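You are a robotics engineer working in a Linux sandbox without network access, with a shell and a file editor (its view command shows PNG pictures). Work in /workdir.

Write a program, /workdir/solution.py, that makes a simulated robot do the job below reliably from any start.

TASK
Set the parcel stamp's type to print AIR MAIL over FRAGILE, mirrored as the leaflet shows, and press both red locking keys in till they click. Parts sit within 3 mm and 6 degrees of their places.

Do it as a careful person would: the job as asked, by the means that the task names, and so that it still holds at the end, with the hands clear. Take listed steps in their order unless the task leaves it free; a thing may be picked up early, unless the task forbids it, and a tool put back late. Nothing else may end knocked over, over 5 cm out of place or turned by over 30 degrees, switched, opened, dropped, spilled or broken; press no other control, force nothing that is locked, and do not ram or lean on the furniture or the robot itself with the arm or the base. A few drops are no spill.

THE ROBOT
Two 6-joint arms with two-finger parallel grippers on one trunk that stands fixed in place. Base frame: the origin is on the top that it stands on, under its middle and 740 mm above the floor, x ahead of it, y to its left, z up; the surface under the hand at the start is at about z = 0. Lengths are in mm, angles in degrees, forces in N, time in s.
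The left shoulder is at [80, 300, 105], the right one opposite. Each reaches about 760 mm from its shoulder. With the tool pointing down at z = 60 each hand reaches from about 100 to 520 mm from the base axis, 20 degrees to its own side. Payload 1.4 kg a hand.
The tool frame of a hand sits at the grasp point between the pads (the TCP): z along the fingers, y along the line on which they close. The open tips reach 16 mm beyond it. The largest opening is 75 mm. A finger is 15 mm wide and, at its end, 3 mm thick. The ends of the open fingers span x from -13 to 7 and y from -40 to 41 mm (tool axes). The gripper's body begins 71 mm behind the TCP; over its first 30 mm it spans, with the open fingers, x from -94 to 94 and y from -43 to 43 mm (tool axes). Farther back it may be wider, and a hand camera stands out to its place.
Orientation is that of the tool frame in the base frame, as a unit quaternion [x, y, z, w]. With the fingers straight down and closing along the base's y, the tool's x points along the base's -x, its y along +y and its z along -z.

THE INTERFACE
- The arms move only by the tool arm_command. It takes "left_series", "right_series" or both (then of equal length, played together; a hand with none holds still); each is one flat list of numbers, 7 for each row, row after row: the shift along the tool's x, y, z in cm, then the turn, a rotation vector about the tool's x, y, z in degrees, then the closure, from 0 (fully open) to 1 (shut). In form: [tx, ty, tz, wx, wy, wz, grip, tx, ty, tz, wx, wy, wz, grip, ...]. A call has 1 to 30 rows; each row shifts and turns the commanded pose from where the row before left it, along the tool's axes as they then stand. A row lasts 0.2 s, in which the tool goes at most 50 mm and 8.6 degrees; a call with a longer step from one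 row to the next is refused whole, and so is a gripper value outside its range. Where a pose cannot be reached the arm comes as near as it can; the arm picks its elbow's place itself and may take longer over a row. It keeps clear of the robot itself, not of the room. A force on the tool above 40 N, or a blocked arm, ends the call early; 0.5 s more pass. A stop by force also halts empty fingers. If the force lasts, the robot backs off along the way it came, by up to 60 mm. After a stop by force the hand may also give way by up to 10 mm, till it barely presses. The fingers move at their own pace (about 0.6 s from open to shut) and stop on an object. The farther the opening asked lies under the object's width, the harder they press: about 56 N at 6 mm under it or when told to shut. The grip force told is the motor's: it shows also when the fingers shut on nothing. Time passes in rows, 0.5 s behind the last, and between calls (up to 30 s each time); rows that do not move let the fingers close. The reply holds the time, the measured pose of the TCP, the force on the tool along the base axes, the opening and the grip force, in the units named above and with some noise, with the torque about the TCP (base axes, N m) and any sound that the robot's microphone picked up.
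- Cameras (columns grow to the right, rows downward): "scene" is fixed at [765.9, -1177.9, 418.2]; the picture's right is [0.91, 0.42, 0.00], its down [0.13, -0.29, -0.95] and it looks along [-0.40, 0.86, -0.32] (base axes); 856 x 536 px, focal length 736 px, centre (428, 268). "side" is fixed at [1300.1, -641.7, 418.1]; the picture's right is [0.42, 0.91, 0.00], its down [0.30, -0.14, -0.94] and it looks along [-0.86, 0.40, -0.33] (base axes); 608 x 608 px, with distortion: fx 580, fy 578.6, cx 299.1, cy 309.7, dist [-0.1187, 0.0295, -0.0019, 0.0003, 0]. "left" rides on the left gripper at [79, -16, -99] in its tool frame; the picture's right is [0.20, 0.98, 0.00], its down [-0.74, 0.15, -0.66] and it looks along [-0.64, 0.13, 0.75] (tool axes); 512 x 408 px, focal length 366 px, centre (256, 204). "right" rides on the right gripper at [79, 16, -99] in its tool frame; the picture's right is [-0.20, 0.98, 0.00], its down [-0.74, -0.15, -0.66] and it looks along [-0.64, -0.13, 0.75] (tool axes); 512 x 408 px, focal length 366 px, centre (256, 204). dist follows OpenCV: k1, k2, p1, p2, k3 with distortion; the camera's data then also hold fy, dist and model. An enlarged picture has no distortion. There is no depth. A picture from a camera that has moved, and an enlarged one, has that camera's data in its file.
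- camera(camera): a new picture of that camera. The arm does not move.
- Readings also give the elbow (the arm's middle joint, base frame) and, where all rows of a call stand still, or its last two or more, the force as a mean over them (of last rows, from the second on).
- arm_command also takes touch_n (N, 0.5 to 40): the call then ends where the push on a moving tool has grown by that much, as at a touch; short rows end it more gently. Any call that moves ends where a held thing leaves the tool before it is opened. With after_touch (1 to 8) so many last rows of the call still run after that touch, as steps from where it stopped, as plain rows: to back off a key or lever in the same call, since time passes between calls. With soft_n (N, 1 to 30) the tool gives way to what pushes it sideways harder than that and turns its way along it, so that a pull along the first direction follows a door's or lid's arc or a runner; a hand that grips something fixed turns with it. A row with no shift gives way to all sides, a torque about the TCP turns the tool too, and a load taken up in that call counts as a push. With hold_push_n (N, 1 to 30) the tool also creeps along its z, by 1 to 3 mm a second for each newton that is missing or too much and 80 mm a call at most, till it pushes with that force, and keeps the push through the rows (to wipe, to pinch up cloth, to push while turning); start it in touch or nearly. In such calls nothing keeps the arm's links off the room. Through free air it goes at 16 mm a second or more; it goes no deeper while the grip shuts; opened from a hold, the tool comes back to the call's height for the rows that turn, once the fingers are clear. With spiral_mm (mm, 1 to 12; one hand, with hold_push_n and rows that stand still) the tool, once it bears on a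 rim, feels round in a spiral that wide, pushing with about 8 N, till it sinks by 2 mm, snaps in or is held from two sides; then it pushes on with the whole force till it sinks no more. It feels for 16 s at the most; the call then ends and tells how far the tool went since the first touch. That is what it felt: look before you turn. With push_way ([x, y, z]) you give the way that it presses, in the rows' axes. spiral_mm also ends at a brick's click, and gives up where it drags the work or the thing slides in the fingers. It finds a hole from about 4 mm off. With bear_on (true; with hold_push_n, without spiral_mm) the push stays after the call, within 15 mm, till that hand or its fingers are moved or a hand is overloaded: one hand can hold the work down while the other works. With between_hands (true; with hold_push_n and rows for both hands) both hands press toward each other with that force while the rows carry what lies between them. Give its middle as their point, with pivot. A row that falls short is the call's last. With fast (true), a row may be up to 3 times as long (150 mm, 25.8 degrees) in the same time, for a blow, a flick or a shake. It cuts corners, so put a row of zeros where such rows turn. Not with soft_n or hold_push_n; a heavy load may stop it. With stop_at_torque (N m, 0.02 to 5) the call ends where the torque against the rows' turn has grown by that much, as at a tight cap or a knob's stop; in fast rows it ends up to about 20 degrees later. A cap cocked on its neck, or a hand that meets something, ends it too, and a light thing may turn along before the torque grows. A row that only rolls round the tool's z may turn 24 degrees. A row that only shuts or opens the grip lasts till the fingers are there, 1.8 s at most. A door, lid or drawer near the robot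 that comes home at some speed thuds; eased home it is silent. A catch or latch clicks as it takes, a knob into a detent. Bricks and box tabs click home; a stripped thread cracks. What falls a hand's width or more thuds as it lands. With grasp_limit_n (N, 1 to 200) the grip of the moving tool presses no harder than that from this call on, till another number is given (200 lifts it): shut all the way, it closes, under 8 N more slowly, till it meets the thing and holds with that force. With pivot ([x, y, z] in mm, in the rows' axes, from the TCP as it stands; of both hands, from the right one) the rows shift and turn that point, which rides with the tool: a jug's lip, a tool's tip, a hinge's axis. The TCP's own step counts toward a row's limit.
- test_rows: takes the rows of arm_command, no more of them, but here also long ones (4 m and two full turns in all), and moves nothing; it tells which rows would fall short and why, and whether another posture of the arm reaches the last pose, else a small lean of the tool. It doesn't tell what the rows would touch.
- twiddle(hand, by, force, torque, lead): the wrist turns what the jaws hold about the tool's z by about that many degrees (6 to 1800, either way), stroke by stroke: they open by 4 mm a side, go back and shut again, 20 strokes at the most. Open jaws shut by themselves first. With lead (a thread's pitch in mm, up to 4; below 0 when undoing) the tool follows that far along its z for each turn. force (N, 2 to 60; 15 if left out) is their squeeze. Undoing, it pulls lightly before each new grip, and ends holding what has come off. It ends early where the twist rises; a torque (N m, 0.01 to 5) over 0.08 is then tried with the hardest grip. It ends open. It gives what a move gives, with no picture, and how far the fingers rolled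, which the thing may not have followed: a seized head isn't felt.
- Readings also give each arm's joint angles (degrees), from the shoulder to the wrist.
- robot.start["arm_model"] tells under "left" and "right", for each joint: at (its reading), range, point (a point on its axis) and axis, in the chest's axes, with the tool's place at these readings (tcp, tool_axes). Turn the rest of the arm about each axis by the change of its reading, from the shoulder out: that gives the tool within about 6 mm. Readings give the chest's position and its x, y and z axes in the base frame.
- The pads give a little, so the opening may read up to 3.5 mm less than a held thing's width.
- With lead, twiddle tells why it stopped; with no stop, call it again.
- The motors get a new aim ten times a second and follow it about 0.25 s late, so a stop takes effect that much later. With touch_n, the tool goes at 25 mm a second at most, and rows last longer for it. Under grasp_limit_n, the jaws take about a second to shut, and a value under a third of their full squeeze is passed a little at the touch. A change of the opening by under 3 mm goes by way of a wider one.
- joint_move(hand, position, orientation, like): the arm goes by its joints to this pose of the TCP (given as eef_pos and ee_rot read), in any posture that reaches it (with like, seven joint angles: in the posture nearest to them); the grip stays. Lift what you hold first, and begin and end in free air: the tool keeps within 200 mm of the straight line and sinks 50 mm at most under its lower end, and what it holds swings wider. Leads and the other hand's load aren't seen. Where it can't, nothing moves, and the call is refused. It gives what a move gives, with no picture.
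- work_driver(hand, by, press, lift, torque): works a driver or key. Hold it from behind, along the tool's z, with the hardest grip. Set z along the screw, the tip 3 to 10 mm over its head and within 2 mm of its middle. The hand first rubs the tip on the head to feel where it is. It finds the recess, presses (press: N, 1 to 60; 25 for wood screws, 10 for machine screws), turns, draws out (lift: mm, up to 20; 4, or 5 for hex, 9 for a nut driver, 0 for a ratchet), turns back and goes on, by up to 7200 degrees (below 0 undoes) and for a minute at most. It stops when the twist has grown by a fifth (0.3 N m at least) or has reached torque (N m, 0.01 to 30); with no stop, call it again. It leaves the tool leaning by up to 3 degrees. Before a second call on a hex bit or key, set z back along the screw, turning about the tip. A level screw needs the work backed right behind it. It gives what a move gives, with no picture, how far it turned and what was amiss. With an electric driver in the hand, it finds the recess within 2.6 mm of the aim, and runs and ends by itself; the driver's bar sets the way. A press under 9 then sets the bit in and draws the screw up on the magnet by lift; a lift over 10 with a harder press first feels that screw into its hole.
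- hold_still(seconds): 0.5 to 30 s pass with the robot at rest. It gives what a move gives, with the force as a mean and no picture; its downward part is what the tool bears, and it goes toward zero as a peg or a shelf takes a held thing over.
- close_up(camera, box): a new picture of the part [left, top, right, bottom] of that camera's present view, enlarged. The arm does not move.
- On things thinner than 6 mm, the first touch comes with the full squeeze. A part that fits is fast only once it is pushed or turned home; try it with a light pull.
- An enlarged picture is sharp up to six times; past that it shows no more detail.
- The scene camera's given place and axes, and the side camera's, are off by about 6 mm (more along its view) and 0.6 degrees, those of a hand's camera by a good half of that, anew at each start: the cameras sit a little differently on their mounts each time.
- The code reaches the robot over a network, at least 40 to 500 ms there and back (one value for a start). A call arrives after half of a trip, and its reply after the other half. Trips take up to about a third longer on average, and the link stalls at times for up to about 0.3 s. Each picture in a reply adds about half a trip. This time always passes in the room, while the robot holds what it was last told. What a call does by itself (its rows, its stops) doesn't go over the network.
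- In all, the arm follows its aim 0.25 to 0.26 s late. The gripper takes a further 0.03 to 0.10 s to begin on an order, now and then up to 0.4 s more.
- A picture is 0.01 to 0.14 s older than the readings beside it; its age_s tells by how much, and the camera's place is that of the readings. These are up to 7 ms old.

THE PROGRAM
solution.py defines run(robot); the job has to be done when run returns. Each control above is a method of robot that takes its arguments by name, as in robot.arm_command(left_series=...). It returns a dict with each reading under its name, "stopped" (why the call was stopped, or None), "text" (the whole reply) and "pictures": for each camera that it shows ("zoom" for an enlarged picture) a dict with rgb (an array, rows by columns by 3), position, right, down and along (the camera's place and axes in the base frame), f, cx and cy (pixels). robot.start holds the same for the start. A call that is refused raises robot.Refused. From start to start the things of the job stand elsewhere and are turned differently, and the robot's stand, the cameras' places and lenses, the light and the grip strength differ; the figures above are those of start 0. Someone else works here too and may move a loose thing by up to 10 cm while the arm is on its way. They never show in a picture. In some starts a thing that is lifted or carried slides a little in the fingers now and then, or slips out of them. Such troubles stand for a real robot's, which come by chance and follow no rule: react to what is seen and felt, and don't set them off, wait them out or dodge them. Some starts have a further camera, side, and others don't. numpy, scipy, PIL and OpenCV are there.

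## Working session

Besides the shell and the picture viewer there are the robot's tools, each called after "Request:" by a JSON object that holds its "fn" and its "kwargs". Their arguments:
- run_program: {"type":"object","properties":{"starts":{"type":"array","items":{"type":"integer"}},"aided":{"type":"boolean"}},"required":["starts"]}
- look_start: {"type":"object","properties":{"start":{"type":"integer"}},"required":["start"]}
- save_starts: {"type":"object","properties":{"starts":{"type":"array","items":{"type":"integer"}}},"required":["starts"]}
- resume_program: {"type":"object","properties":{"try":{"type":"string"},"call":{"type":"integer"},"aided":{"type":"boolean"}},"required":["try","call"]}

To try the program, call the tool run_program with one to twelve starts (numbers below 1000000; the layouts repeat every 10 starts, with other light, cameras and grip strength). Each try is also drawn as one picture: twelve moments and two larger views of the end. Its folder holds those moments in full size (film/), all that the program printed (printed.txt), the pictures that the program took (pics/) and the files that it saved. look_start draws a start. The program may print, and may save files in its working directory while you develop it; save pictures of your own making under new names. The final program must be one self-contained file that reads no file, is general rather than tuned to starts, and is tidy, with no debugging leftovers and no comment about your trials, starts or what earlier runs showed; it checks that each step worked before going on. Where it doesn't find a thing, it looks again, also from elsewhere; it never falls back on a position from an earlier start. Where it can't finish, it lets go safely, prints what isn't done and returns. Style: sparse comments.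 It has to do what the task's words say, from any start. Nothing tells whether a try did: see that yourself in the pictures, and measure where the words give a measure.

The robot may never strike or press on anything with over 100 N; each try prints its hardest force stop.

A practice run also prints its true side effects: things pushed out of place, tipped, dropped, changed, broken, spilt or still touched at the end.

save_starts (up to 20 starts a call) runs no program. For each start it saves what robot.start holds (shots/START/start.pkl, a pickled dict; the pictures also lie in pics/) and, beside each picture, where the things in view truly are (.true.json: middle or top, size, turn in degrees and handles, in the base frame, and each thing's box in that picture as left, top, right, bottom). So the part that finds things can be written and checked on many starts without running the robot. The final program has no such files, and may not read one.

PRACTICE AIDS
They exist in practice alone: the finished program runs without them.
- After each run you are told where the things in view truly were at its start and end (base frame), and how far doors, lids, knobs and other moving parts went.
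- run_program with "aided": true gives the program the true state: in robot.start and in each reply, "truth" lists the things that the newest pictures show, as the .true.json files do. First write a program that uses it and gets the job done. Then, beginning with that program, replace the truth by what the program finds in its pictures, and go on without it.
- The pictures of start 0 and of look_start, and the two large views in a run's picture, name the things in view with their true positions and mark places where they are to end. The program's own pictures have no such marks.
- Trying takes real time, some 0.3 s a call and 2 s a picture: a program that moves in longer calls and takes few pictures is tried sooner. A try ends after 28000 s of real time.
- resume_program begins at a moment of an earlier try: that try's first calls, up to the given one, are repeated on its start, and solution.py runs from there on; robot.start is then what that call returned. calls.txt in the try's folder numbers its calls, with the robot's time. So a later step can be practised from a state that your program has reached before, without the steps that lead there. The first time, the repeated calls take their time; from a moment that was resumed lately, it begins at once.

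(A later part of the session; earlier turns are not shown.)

View /workdir/v/sc0.png

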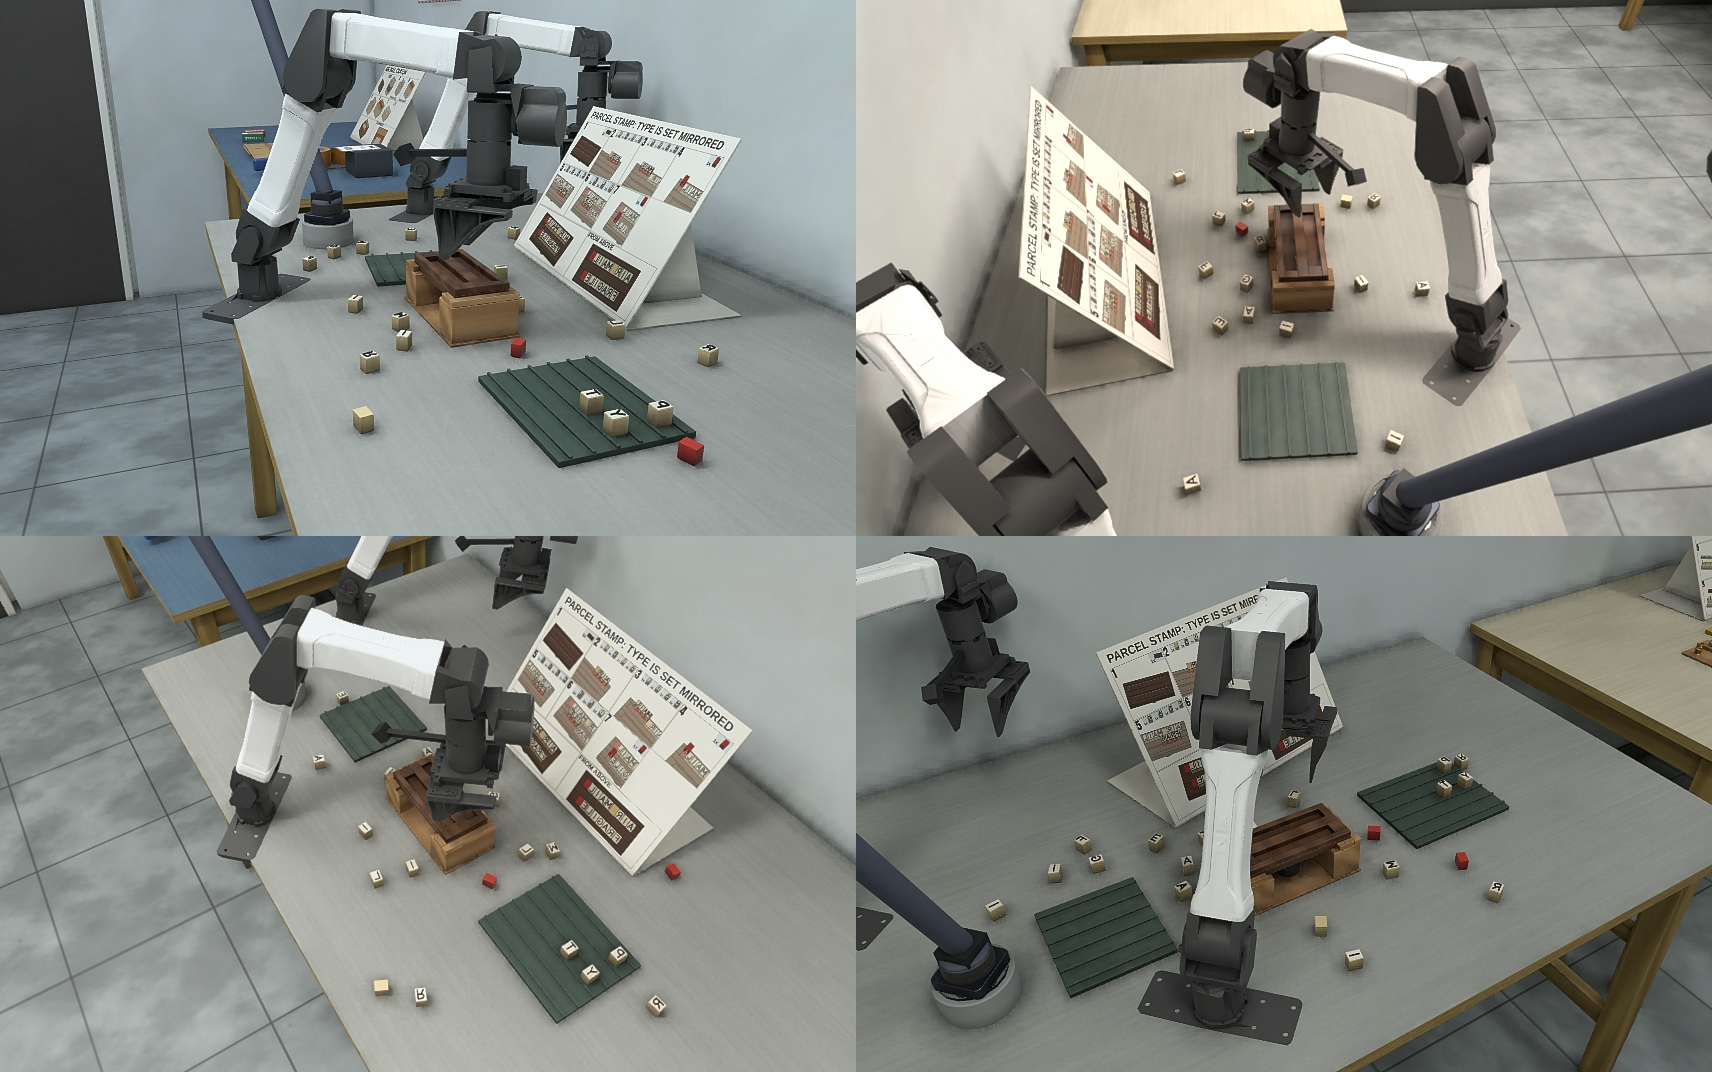

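View /workdir/v/sc1.png

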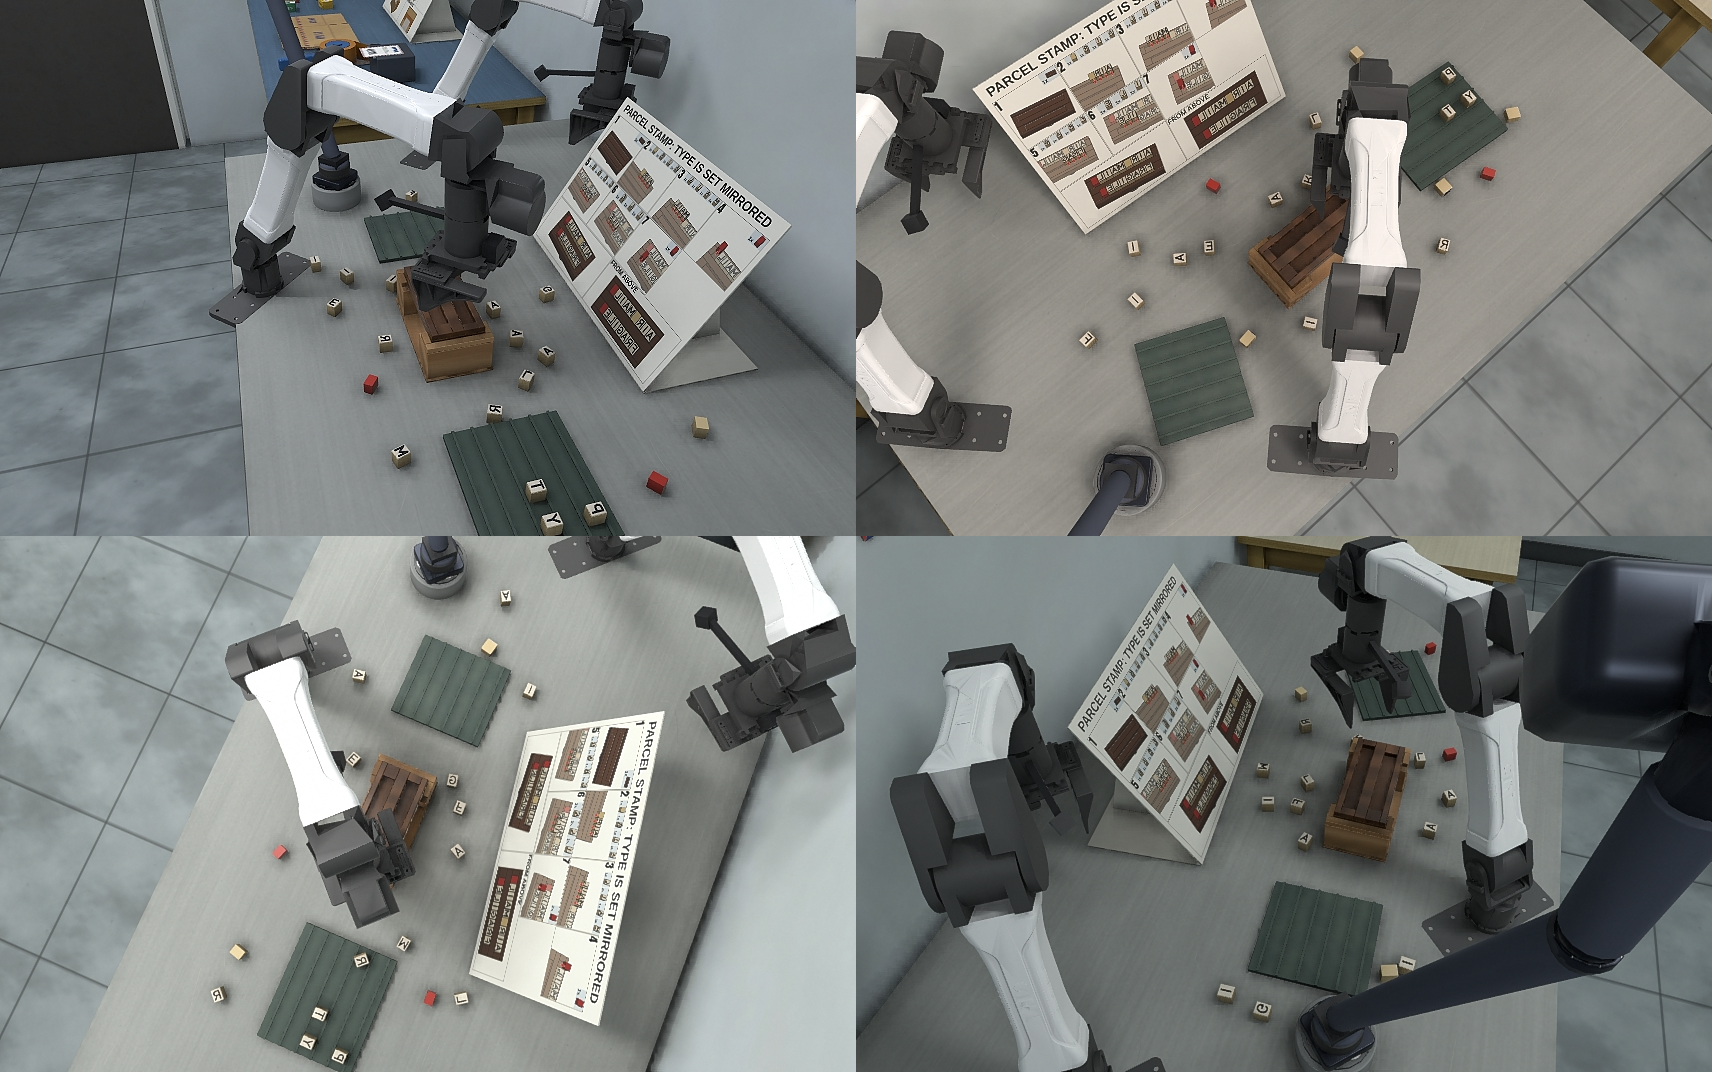

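View /workdir/v/sc2.png

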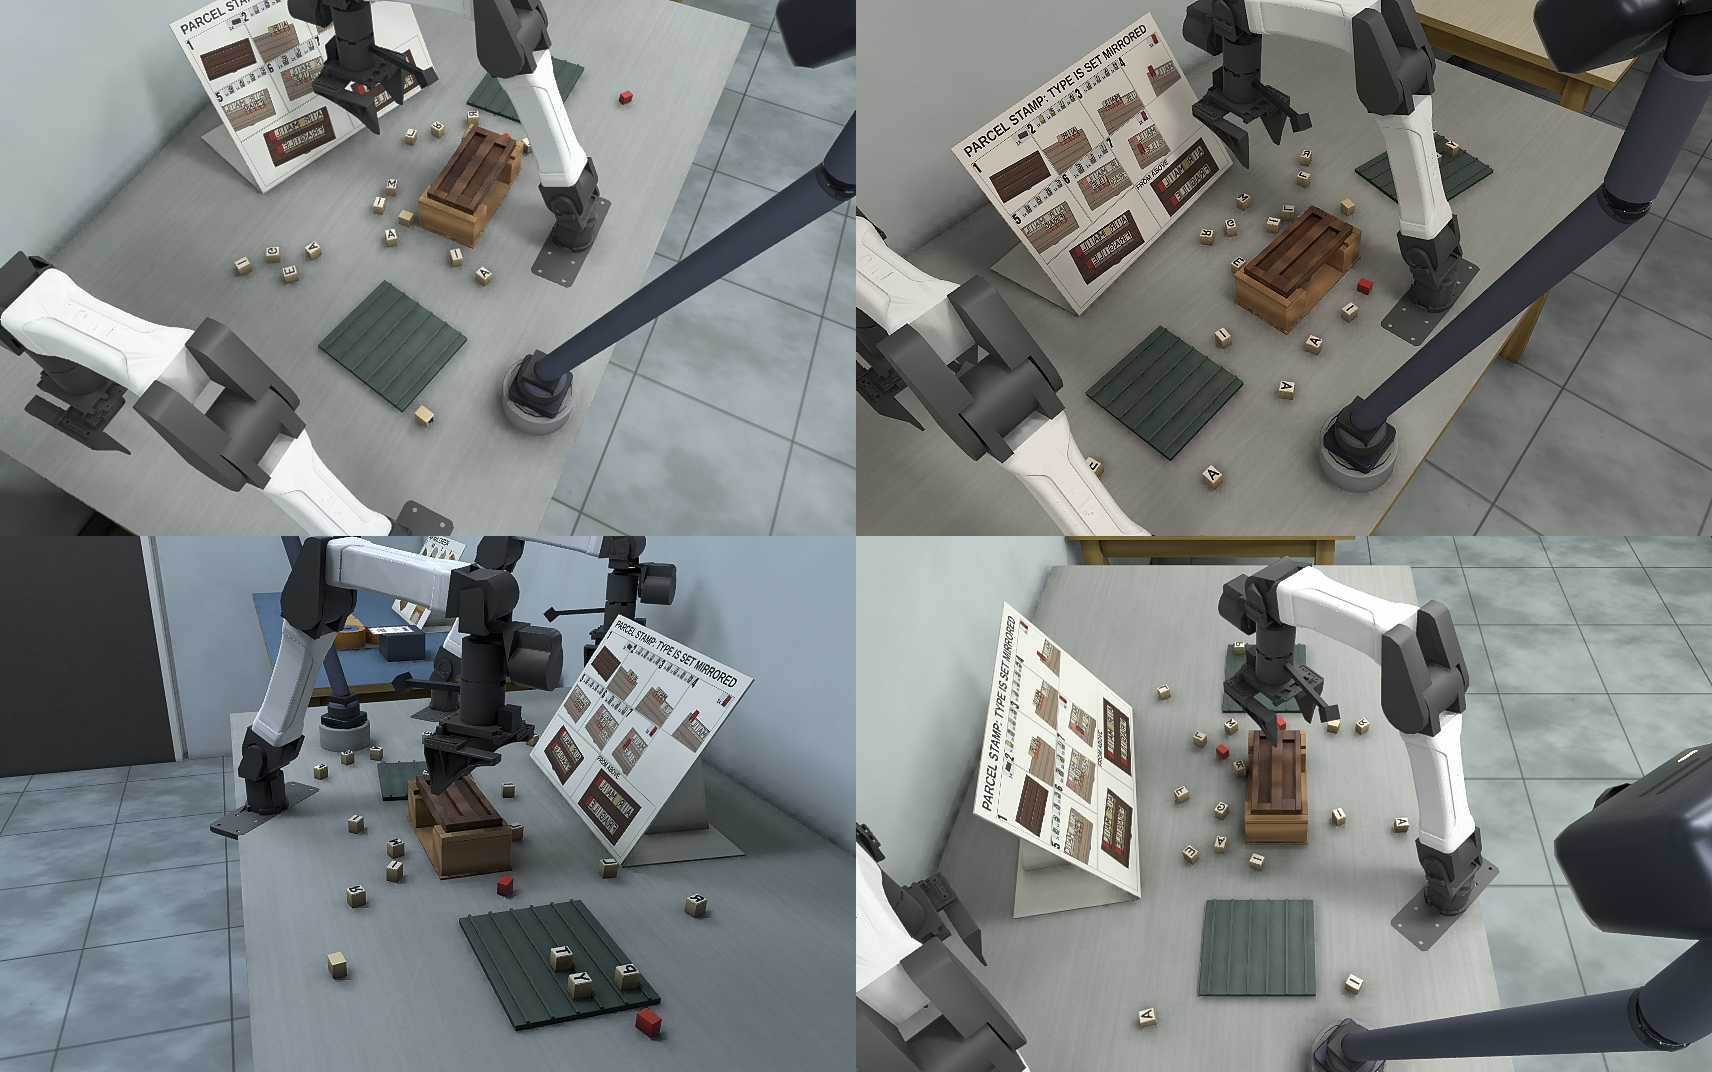

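```bash
cd /workdir; python3 -c "
import json,glob,pickle,numpy as np
for s in range(0,20):
    th={}
    for f in glob.glob(f'shots/{s}/pics/*.true.json'):
        for t in json.load(open(f))['things']:
            th[(t['name'],tuple(t['centre']))]=t
    d=pickle.load(open(f'shots/{s}/start.pkl','rb'))
    print('== start',s,len(th),list(d['pictures']),d['right_eef_pos'],d['left_eef_pos'],d['chest position'], d['arm_model']['right']['point'][0])
    if s<10:
      for k,t in sorted(th.items()):
        c=t['centre']
        print('  ',t['name'].replace(' type block','').replace('letter ',''),[int(x) for x in c],'yaw',int(t['yaw']),'r',int(np.hypot(c[0]-60,c[1]+300)), ('TILT',t['tilt'],t['size'],t['foot_top_z']) if t['tilt'] or t['foot_top_z'][0]!=0 else '', {a:b for a,b in t.items() if a not in ('name','centre','size','yaw','tilt','foot_top_z','box')} or '')
"
```

```text
== start 0 16 ['scene', 'right', 'left', 'side'] [398.8, -297.6, 130.8] [397.8, 297.3, 131.9] [0.0, -0.0, 104.9] [60.0, -300.0, -40.9]
   blank [416, -588, 11] yaw -126 r 457  
   a [100, -38, 12] yaw -82 r 265  
   a [325, 181, 12] yaw 74 r 549  
   e [142, 84, 12] yaw -81 r 392  
   f [64, -161, 12] yaw -7 r 139  
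   g [65, -82, 12] yaw -13 r 218  
   i [236, -297, 12] yaw 5 r 176  
   i [363, -385, 12] yaw 8 r 314  
   i [384, -64, 12] yaw 125 r 400  
   l [457, -196, 12] yaw -30 r 410  
   l [612, -231, 12] yaw -49 r 556  
   m [330, -331, 12] yaw 155 r 271  
   r [354, -463, 12] yaw 149 r 336  
   r [736, -264, 12] yaw -28 r 676  
   locking key [508, -342, 10] yaw -2 r 449  
   locking key [741, -504, 10] yaw -115 r 710  
== start 1 16 ['scene', 'right', 'left', 'side'] [397.0, -297.3, 131.2] [398.6, 297.2, 125.9] [0.0, 0.0, 105.0] [60.0, -300.0, -40.9]
   blank [423, -437, 11] yaw -64 r 387  
   a [190, -348, 12] yaw 138 r 138  
   a [233, 146, 12] yaw -30 r 478  
   a [373, -110, 12] yaw 35 r 366  
   e [393, -64, 12] yaw -85 r 408  
   f [497, -131, 12] yaw -9 r 468  
   g [423, -157, 12] yaw -164 r 390  
   i [66, -88, 12] yaw -75 r 212  
   i [275, -288, 12] yaw -112 r 215  
   i [307, -130, 12] yaw 113 r 299  
   l [574, -237, 12] yaw 107 r 517  
   l [719, -268, 12] yaw -13 r 659  
   m [557, -299, 12] yaw 178 r 497  
   r [384, -473, 12] yaw -6 r 367  
   r [470, -241, 12] yaw -114 r 414  
   locking key [497, -370, 10] yaw -104 r 442  
== start 2 16 ['scene', 'right', 'left', 'side'] [396.8, -298.0, 131.5] [399.9, 297.1, 115.6] [-0.1, -0.0, 104.8] [60.0, -300.0, -40.9]
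   blank [369, -578, 11] yaw -72 r 415  
   a [137, -168, 12] yaw -65 r 152  
   a [334, -106, 12] yaw 34 r 335  
   a [349, 30, 12] yaw 157 r 438  
   e [128, 12, 12] yaw -47 r 319  
   f [463, -92, 12] yaw -50 r 453  
   g [473, -187, 12] yaw -91 r 428  
   i [267, -306, 12] yaw -128 r 207  
   i [278, -172, 12] yaw 158 r 252  
   i [364, -364, 12] yaw 33 r 310  
   l [312, -397, 12] yaw 35 r 270  
   l [545, -291, 12] yaw -41 r 485  
   m [589, -278, 12] yaw -148 r 529  
   r [428, -580, 12] yaw -161 r 462  
   r [763, -520, 12] yaw 51 r 736  
   locking key [494, -360, 10] yaw -108 r 438  
== start 3 16 ['scene', 'right', 'left', 'side'] [399.0, -297.9, 130.9] [387.7, 219.6, 141.8] [-0.1, -0.1, 105.1] [60.0, -300.0, -40.9]
   blank [213, -396, 11] yaw -75 r 180  
   a [230, -187, 12] yaw -129 r 204  
   a [284, -174, 12] yaw -60 r 257  
   a [352, -179, 12] yaw -128 r 316  
   e [321, -108, 12] yaw 76 r 324  
   f [290, 3, 12] yaw -21 r 380  
   g [254, -39, 12] yaw -142 r 325  
   i [130, 58, 12] yaw -124 r 364  
   i [165, -451, 12] yaw 31 r 183  
   i [220, 13, 12] yaw -70 r 351  
   l [387, -244, 12] yaw 130 r 331  
   l [483, -290, 12] yaw 83 r 423  
   m [349, -473, 12] yaw 29 r 336  
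   r [339, -627, 12] yaw -105 r 429  
   r [662, -556, 12] yaw 134 r 654  
   locking key [395, -575, 10] yaw -69 r 433  
== start 4 16 ['scene', 'right', 'left', 'side'] [398.6, -297.3, 130.8] [399.1, 297.1, 131.8] [0.0, -0.1, 105.1] [60.0, -300.0, -40.9]
   blank [784, -253, 11] yaw -161 r 725  
   a [438, -171, 12] yaw 53 r 399  
   a [498, -216, 12] yaw -64 r 445  
   a [553, -229, 12] yaw 66 r 498  
   e [210, -297, 12] yaw 179 r 150  
   f [139, 69, 12] yaw -7 r 377  
   g [498, -90, 12] yaw 147 r 485  
   i [110, -216, 12] yaw -132 r 97  
   i [179, -217, 12] yaw -110 r 145  
   i [260, -195, 12] yaw 177 r 225  
   l [314, -131, 12] yaw 163 r 305  
   l [547, -290, 12] yaw -179 r 487  
   m [461, -495, 12] yaw -28 r 445  
   r [329, -327, 12] yaw -49 r 270  
   r [534, -371, 12] yaw 110 r 479  
   locking key [756, -370, 10] yaw 81 r 699  
== start 5 16 ['scene', 'right', 'left', 'side'] [399.0, -297.5, 131.2] [398.1, 297.5, 132.0] [-0.1, -0.0, 105.1] [60.0, -300.0, -40.9]
   blank [747, -307, 11] yaw -46 r 687  
   a [254, -335, 12] yaw -66 r 197  
   a [346, -35, 12] yaw 9 r 389  
   a [461, -182, 12] yaw 28 r 418  
   e [369, -81, 12] yaw -82 r 378  
   f [204, 94, 12] yaw -129 r 419  
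   g [224, -156, 10] yaw -127 r 218 ('TILT', 90, [16.0, 20.0, 23.0], [0.0, 20.0]) 
   i [255, -253, 12] yaw -10 r 200  
   i [272, 27, 12] yaw -41 r 389  
   i [359, 42, 12] yaw -74 r 454  
   l [611, -241, 12] yaw 113 r 554  
   l [651, -584, 8] yaw 102 r 655 ('TILT', 90, [16.0, 20.0, 23.0], [0.0, 16.0]) 
   m [505, -464, 8] yaw -137 r 474 ('TILT', 90, [16.0, 20.0, 23.0], [0.0, 16.0]) 
   r [400, -464, 12] yaw -103 r 377  
   r [497, -236, 12] yaw 163 r 441  
   locking key [535, -539, 10] yaw -15 r 531  
== start 6 16 ['scene', 'right', 'left', 'side'] [397.9, -297.5, 130.9] [398.3, 297.0, 132.8] [0.1, -0.2, 105.1] [60.0, -300.0, -40.9]
   blank [491, -553, 11] yaw 119 r 499  
   a [92, 90, 12] yaw -106 r 391  
   a [129, -201, 12] yaw -35 r 120  
   a [474, -158, 12] yaw 106 r 437  
   e [263, -263, 12] yaw -154 r 206  
   f [407, -128, 12] yaw -135 r 387  
   g [360, -121, 12] yaw 56 r 349  
   i [164, 29, 8] yaw -58 r 345 ('TILT', 90, [16.0, 20.0, 23.0], [0.0, 16.0]) 
   i [263, -338, 12] yaw -5 r 206  
   i [265, 62, 12] yaw 43 r 416  
   l [322, -356, 12] yaw -7 r 267  
   l [696, -244, 12] yaw -10 r 638  
   m [580, -298, 12] yaw -143 r 520  
   r [543, -606, 12] yaw 90 r 571  
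   r [578, -371, 21] yaw -3 r 522 ('TILT', 8, [16.0, 20.0, 23.0], [8.0, 35.0]) 
   locking key [363, -434, 10] yaw -155 r 331  
== start 7 16 ['scene', 'right', 'left', 'side'] [398.6, -297.4, 131.0] [388.1, 219.2, 131.8] [0.0, 0.0, 104.9] [60.0, -300.0, -40.9]
   blank [618, -291, 11] yaw -83 r 558  
   a [221, -310, 12] yaw -49 r 161  
   a [261, -380, 12] yaw -102 r 216  
   a [295, -121, 12] yaw -149 r 295  
   e [47, -114, 10] yaw -26 r 186 ('TILT', 90, [16.0, 20.0, 23.0], [0.0, 20.0]) 
   f [366, -145, 12] yaw -50 r 343  
   g [79, 62, 12] yaw 134 r 362  
   i [44, -140, 12] yaw 131 r 160  
   i [123, 94, 12] yaw -42 r 399  
   i [393, -105, 12] yaw -28 r 385  
   l [358, -389, 12] yaw 64 r 311  
   l [404, -186, 12] yaw 89 r 362  
   m [466, -132, 12] yaw 143 r 439  
   r [450, -316, 12] yaw 12 r 390  
   r [533, -254, 12] yaw -10 r 475  
   locking key [622, -608, 10] yaw 3 r 640 ('TILT', 90, [14.0, 20.0, 20.0], [0.0, 20.0]) 
== start 8 16 ['scene', 'right', 'left', 'side'] [399.3, -297.2, 130.7] [399.7, 297.2, 125.9] [-0.1, -0.0, 105.0] [60.0, -300.0, -40.9]
   blank [315, -198, 11] yaw -89 r 274  
   a [153, -152, 12] yaw -106 r 174  
   a [318, -151, 12] yaw -139 r 297  
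   a [415, -71, 12] yaw -22 r 422  
   e [422, -16, 12] yaw 137 r 460  
   f [126, 95, 10] yaw -102 r 400 ('TILT', 90, [16.0, 20.0, 23.0], [0.0, 20.0]) 
   g [467, -35, 12] yaw 124 r 485  
   i [207, -164, 12] yaw -138 r 200  
   i [368, -201, 12] yaw -166 r 323  
   i [497, 5, 12] yaw -29 r 532  
   l [202, -445, 12] yaw -120 r 202  
   l [398, -368, 12] yaw -172 r 344  
   m [369, -246, 12] yaw -160 r 313  
   r [320, -463, 12] yaw -59 r 306  
   r [364, -406, 12] yaw 76 r 321  
   locking key [87, -647, 10] yaw -35 r 348  
== start 9 16 ['scene', 'right', 'left', 'side'] [397.2, -297.1, 130.7] [398.7, 297.4, 129.4] [-0.1, 0.2, 105.1] [60.0, -300.0, -40.9]
   blank [272, -376, 11] yaw -107 r 225  
   a [125, 140, 12] yaw -94 r 444  
   a [130, -19, 12] yaw 118 r 289  
   a [145, -104, 12] yaw -80 r 213  
   e [333, -155, 12] yaw -2 r 309  
   f [255, 226, 12] yaw 100 r 560  
   g [400, -214, 12] yaw 54 r 350  
   i [139, -186, 12] yaw -10 r 138  
   i [259, -32, 12] yaw -105 r 333  
   i [346, -262, 12] yaw 112 r 288  
   l [345, -302, 12] yaw 123 r 285  
   l [377, -388, 12] yaw 99 r 328  
   m [425, -276, 12] yaw 177 r 365  
   r [409, -438, 12] yaw -162 r 375  
   r [417, -172, 12] yaw 118 r 379  
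   locking key [274, -552, 19] yaw -27 r 330 ('TILT', 3, [14.0, 20.0, 20.0], [8.0, 29.0]) 
== start 10 16 ['scene', 'right', 'left', 'side'] [398.9, -297.7, 130.9] [398.0, 297.4, 131.6] [-0.1, 0.1, 104.8] [60.0, -300.0, -40.9]
== start 11 16 ['scene', 'right', 'left', 'side'] [397.1, -297.3, 131.2] [399.0, 297.3, 126.0] [-0.0, -0.0, 105.0] [60.0, -300.0, -40.9]
== start 12 16 ['scene', 'right', 'left', 'side'] [397.0, -297.9, 131.8] [399.6, 297.2, 115.8] [0.0, -0.2, 104.8] [60.0, -300.0, -40.9]
== start 13 16 ['scene', 'right', 'left', 'side'] [398.9, -298.1, 131.0] [387.6, 219.5, 141.9] [-0.0, 0.1, 105.1] [60.0, -300.0, -40.9]
== start 14 16 ['scene', 'right', 'left', 'side'] [398.6, -297.5, 131.0] [398.5, 297.2, 131.6] [-0.1, 0.1, 105.0] [60.0, -300.0, -40.9]
== start 15 16 ['scene', 'right', 'left', 'side'] [399.0, -297.6, 131.0] [398.1, 297.5, 131.9] [0.1, 0.1, 105.0] [60.0, -300.0, -40.9]
== start 16 16 ['scene', 'right', 'left', 'side'] [398.1, -297.4, 131.1] [398.1, 296.8, 132.9] [-0.1, 0.1, 105.0] [60.0, -300.0, -40.9]
== start 17 16 ['scene', 'right', 'left', 'side'] [398.6, -297.6, 131.1] [388.0, 219.1, 131.8] [0.1, 0.0, 105.1] [60.0, -300.0, -40.9]
== start 18 16 ['scene', 'right', 'left', 'side'] [399.2, -297.0, 130.7] [399.0, 297.3, 125.8] [-0.1, 0.1, 105.0] [60.0, -300.0, -40.9]
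== start 19 16 ['scene', 'right', 'left', 'side'] [397.1, -297.0, 131.0] [398.6, 297.3, 129.3] [-0.0, -0.0, 104.9] [60.0, -300.0, -40.9]
```

Request:
{"fn": "look_start", "kwargs": {"start": 5}}

```text
clock: 0.0
left_eef_pos: [398.1, 297.5, 132.0]
left_ee_rot: [-0.003, 1.0, -0.002, 0.001]
left_wrist_force: [-0.9, 0.5, 0.4]
left_wrist_torque: [0.0, 0.04, 0.01]
left_opening: 75.0
left_grasp_force: 0.0
left_joint angles: [0.3, 24.9, 0.0, 72.5, 82.5, 89.8, 0.5]
left_elbow: [191.6, 296.8, 343.0]
right_eef_pos: [399.0, -297.5, 131.2]
right_ee_rot: [0.003, 1.0, 0.002, 0.004]
right_wrist_force: [1.1, -0.2, -0.9]
right_wrist_torque: [0.04, -0.02, 0.01]
right_opening: 75.0
right_grasp_force: 0.0
right_joint angles: [0.2, 24.8, 0.0, 72.9, 82.0, 89.7, 0.5]
right_elbow: [190.1, -299.7, 345.2]
chest position: [-0.1, -0.0, 105.1]
chest axes: [[1.0, 0.0, 0.0], [0.0, 1.0, 0.0], [0.0, 0.0, 1.0]]
pictures: runs/002_start5/pics/000_scene.png, runs/002_start5/pics/000_right.png, runs/002_start5/pics/000_left.png, runs/002_start5/pics/000_side.png
```

View /workdir/runs/002_start5/pics/000_scene.png

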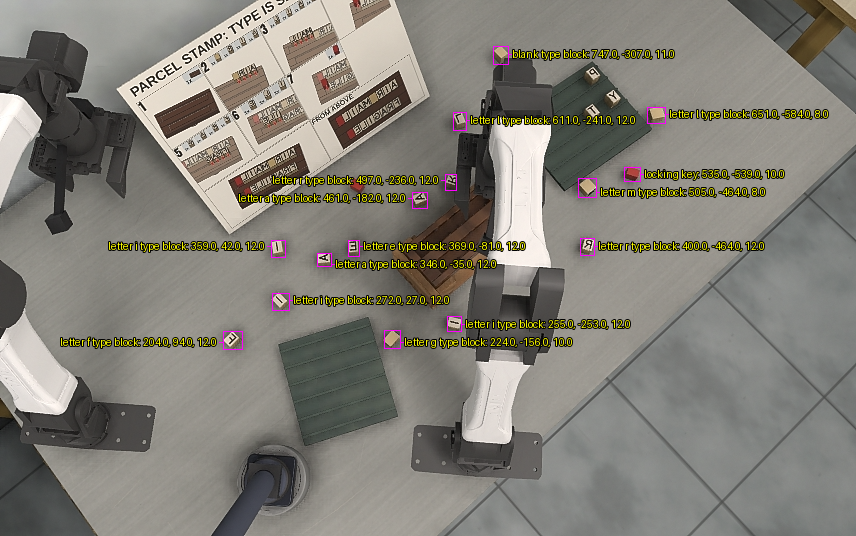

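View /workdir/runs/002_start5/pics/000_side.png

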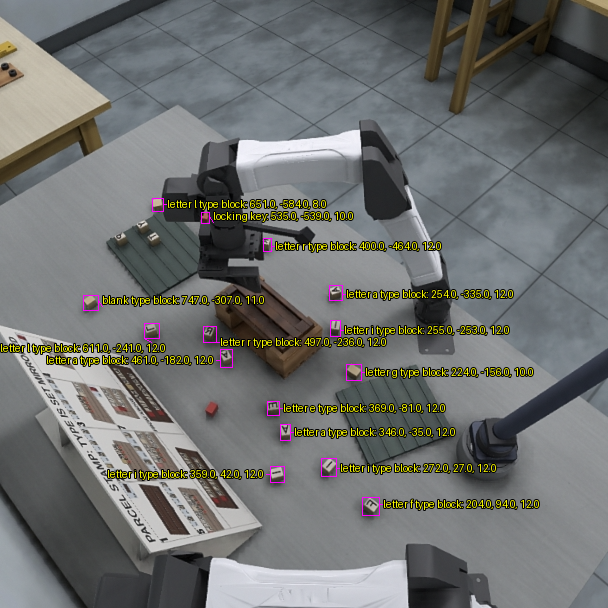

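```bash
cd /workdir; cat > solution.py <<'EOF'
import numpy as np, pickle
def run(robot):
    import inspect
    print([m for m in dir(robot) if not m.startswith('_')])
    print(robot.start.keys())
    print(robot.start.get('truth'))
    for box in ([100,130,240,270],[220,70,360,210],[310,10,450,150],[90,0,420,330],[150,180,330,320],[250,130,390,270]):
        r = robot.close_up(camera='scene', box=box)
        p = r['pictures']['zoom']
        print({k:(v if k!='rgb' else v.shape) for k,v in p.items()}, r['text'])
    r = robot.close_up(camera='scene', box=[360,190,520,350])
    r = robot.camera(camera='right')
    print(r['text'], r.keys())
EOF
```

```text
(no output)
```

Request:
{"fn": "run_program", "kwargs": {"starts": [9], "aided": true}}

```text
start 9: the program ran to its end; ended at 3 s after 8 calls; force stops 0; side effects: none; picture: runs/003_start9/film.png
truly, at the start (base frame, mm): letter a type block middle [130.0, -19.0, 12.0], turned 118.0 degrees; letter a type block middle [145.0, -104.0, 12.0], turned -80.0 degrees; letter a type block middle [125.0, 140.0, 12.0], turned -94.0 degrees; letter i type block middle [259.0, -32.0, 12.0], turned -105.0 degrees; letter i type block middle [139.0, -186.0, 12.0], turned -10.0 degrees; letter i type block middle [346.0, -262.0, 12.0], turned 112.0 degrees; letter r type block middle [417.0, -172.0, 12.0], turned 118.0 degrees; letter r type block middle [409.0, -438.0, 12.0], turned -162.0 degrees; blank type block middle [272.0, -376.0, 11.0], turned -107.0 degrees; letter m type block middle [425.0, -276.0, 12.0], turned 177.0 degrees; letter l type block middle [377.0, -388.0, 12.0], turned 99.0 degrees; letter l type block middle [345.0, -302.0, 12.0], turned 123.0 degrees; letter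 f type block middle [255.0, 226.0, 12.0], turned 100.0 degrees; letter g type block middle [400.0, -214.0, 12.0], turned 54.0 degrees; letter e type block middle [333.0, -155.0, 12.0], turned -2.0 degrees; locking key middle [274.0, -552.0, 19.0], turned -27.0 degrees
truly, at the end (base frame, mm): letter a type block middle [130.0, -19.0, 12.0], turned 118.0 degrees; letter a type block middle [145.0, -104.0, 12.0], turned -80.0 degrees; letter a type block middle [125.0, 140.0, 12.0], turned -94.0 degrees; letter i type block middle [259.0, -32.0, 12.0], turned -105.0 degrees; letter i type block middle [139.0, -186.0, 12.0], turned -10.0 degrees; letter i type block middle [346.0, -262.0, 12.0], turned 112.0 degrees; letter r type block middle [417.0, -172.0, 12.0], turned 118.0 degrees; letter r type block middle [409.0, -438.0, 12.0], turned -162.0 degrees; blank type block middle [272.0, -376.0, 11.0], turned -107.0 degrees; letter m type block middle [425.0, -276.0, 12.0], turned 177.0 degrees; letter l type block middle [377.0, -388.0, 12.0], turned 99.0 degrees; letter l type block middle [345.0, -302.0, 12.0], turned 123.0 degrees; letter f type block middle [255.0, 226.0, 12.0], turned 100.0 degrees; letter g type block middle [400.0, -214.0, 12.0], turned 54.0 degrees; letter e type block middle [333.0, -155.0, 12.0], turned -2.0 degrees; locking key middle [274.0, -552.0, 19.0], turned -27.0 degrees
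0, 'tilt': 0, 'foot_top_z': [0.0, 23.0]}, {'name': 'letter f type block', 'centre': [255.0, 226.0, 12.0], 'size': [16.0, 20.0, 23.0], 'yaw': 100.0, 'tilt': 0, 'foot_top_z': [0.0, 23.0]}, {'name': 'letter g type block', 'centre': [400.0, -214.0, 12.0], 'size': [16.0, 20.0, 23.0], 'yaw': 54.0, 'tilt': 0, 'foot_top_z': [0.0, 23.0]}, {'name': 'letter e type block', 'centre': [333.0, -155.0, 12.0], 'size': [16.0, 20.0, 23.0], 'yaw': -2.0, 'tilt': 0, 'foot_top_z': [0.0, 23.0]}, {'name': 'locking key', 'centre': [274.0, -552.0, 19.0], 'size': [14.0, 20.0, 20.0], 'yaw': -27.0, 'tilt': 3, 'foot_top_z': [8.0, 29.0]}]
{'position': array([-192.7,  402.3,  864. ]), 'right': array([-0.7941, -0.6078,  0.    ]), 'down': array([-0.454 ,  0.5932, -0.6649]), 'along': array([ 0.4041, -0.528 , -0.747 ]), 'f': 2714.0, 'cx': 1415.8, 'cy': 528.3, 'age_s': 0.063, 'rgb': (536, 856, 3)} 3.83 times; it has an f, cx and cy of its own
{'position': array([-192.7,  402.3,  864. ]), 'right': array([-0.7941, -0.6078,  0.    ]), 'down': array([-0.454 ,  0.5932, -0.6649]), 'along': array([ 0.4041, -0.528 , -0.747 ]), 'f': 2714.0, 'cx': 956.3, 'cy': 758.1, 'age_s': 0.072, 'rgb': (536, 856, 3)} 3.83 times; it has an f, cx and cy of its own
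{'position': array([-192.7,  402.3,  864. ]), 'right': array([-0.7941, -0.6078,  0.    ]), 'down': array([-0.454 ,  0.5932, -0.6649]), 'along': array([ 0.4041, -0.528 , -0.747 ]), 'f': 2714.0, 'cx': 611.8, 'cy': 987.8, 'age_s': 0.098, 'rgb': (536, 856, 3)} 3.83 times; it has an f, cx and cy of its own
{'position': array([-192.7,  402.3,  864. ]), 'right': array([-0.7941, -0.6078,  0.    ]), 'down': array([-0.454 ,  0.5932, -0.6649]), 'along': array([ 0.4041, -0.528 , -0.747 ]), 'f': 1151.4, 'cx': 695.2, 'cy': 435.3, 'age_s': 0.071, 'rgb': (536, 856, 3)} 1.62 times; it has an f, cx and cy of its own
{'position': array([-192.7,  402.3,  864. ]), 'right': array([-0.7941, -0.6078,  0.    ]), 'down': array([-0.454 ,  0.5932, -0.6649]), 'along': array([ 0.4041, -0.528 , -0.747 ]), 'f': 2714.0, 'cx': 1147.8, 'cy': 336.9, 'age_s': 0.1, 'rgb': (536, 856, 3)} 3.83 times; it has an f, cx and cy of its own
{'position': array([-192.7,  402.3,  864. ]), 'right': array([-0.7941, -0.6078,  0.    ]), 'down': array([-0.454 ,  0.5932, -0.6649]), 'along': array([ 0.4041, -0.528 , -0.747 ]), 'f': 2714.0, 'cx': 841.5, 'cy': 528.3, 'age_s': 0.079, 'rgb': (536, 856, 3)} 3.83 times; it has an f, cx and cy of its own
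taken dict_keys(['stopped', 'text', 'taken', 'truth', 'pictures'])
```

```bash
cd /workdir; ls -R runs/003_start9; head -c 1500 runs/003_start9/printed.txt; cat runs/003_start9/calls.txt
```

```text
runs/003_start9:
calls.txt
film
film.png
pics
printed.txt
solution.py

runs/003_start9/film:
00_0s.png
01_0s.png
02_0s.png
03_0s.png
04_0s.png
05_0s.png
06_3s.png
07_3s.png
08_3s.png
09_3s.png
10_3s.png
11_3s.png

runs/003_start9/pics:
000_left.json
000_left.png
000_right.json
000_right.png
000_scene.json
000_scene.png
000_side.json
000_side.png
001_zoom.json
001_zoom.png
002_zoom.json
002_zoom.png
003_zoom.json
003_zoom.png
004_zoom.json
004_zoom.png
005_zoom.json
005_zoom.png
006_zoom.json
006_zoom.png
007_zoom.json
007_zoom.png
008_right.json
008_right.png
['Refused', 'start']
dict_keys(['stopped', 'text', 'clock', 'left_eef_pos', 'left_ee_rot', 'left_wrist_force', 'left_wrist_torque', 'left_opening', 'left_grasp_force', 'left_joint angles', 'left_elbow', 'right_eef_pos', 'right_ee_rot', 'right_wrist_force', 'right_wrist_torque', 'right_opening', 'right_grasp_force', 'right_joint angles', 'right_elbow', 'chest position', 'chest axes', 'truth', 'pictures', 'arm_model'])
[{'name': 'letter a type block', 'centre': [130.0, -19.0, 12.0], 'size': [16.0, 20.0, 23.0], 'yaw': 118.0, 'tilt': 0, 'foot_top_z': [0.0, 23.0]}, {'name': 'letter a type block', 'centre': [145.0, -104.0, 12.0], 'size': [16.0, 20.0, 23.0], 'yaw': -80.0, 'tilt': 0, 'foot_top_z': [0.0, 23.0]}, {'name': 'letter a type block', 'centre': [125.0, 140.0, 12.0], 'size': [16.0, 20.0, 23.0], 'yaw': -94.0, 'tilt': 0, 'foot_top_z': [0.0, 23.0]}, {'name': 'letter i type block', 'centre': [259.0, -32.0, 12.0], 'size': [16.0, 20.0, 23.0], 'yaw': -105.0, 'tilt': 0, 'foot_top_z': [0.0, 23.0]}, {'name': 'letter i type block',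 'centre': [139.0, -186.0, 12.0], 'size': [16.0, 20.0, 23.0], 'yaw': -10.0, 'tilt': 0, 'foot_top_z': [0.0, 23.0]}, {'name': 'letter i type block', 'centre': [346.0, -262.0, 12.0], 'size': [16.0, 20.0, 23.0], 'yaw': 112.0, 'tilt': 0, 'foot_top_z': [0.0, 23.0]}, {'name': 'letter r type block', 'centre': [417.0, -172.0, 12.0], 'size': [16.0, 20.0, 23.0], 'yaw': 118.0, 'tilt': 0, 'foot_top_z': [0.0, 23.0]}, {'name': 'letter r type block', 'centre': [409.0, -438.0, 1 0.2 s close_up
2 0.6 s close_up
3 1.0 s close_up
4 1.4 s close_up
5 1.8 s close_up
6 2.2 s close_up
7 2.6 s close_up
8 3.0 s camera
```

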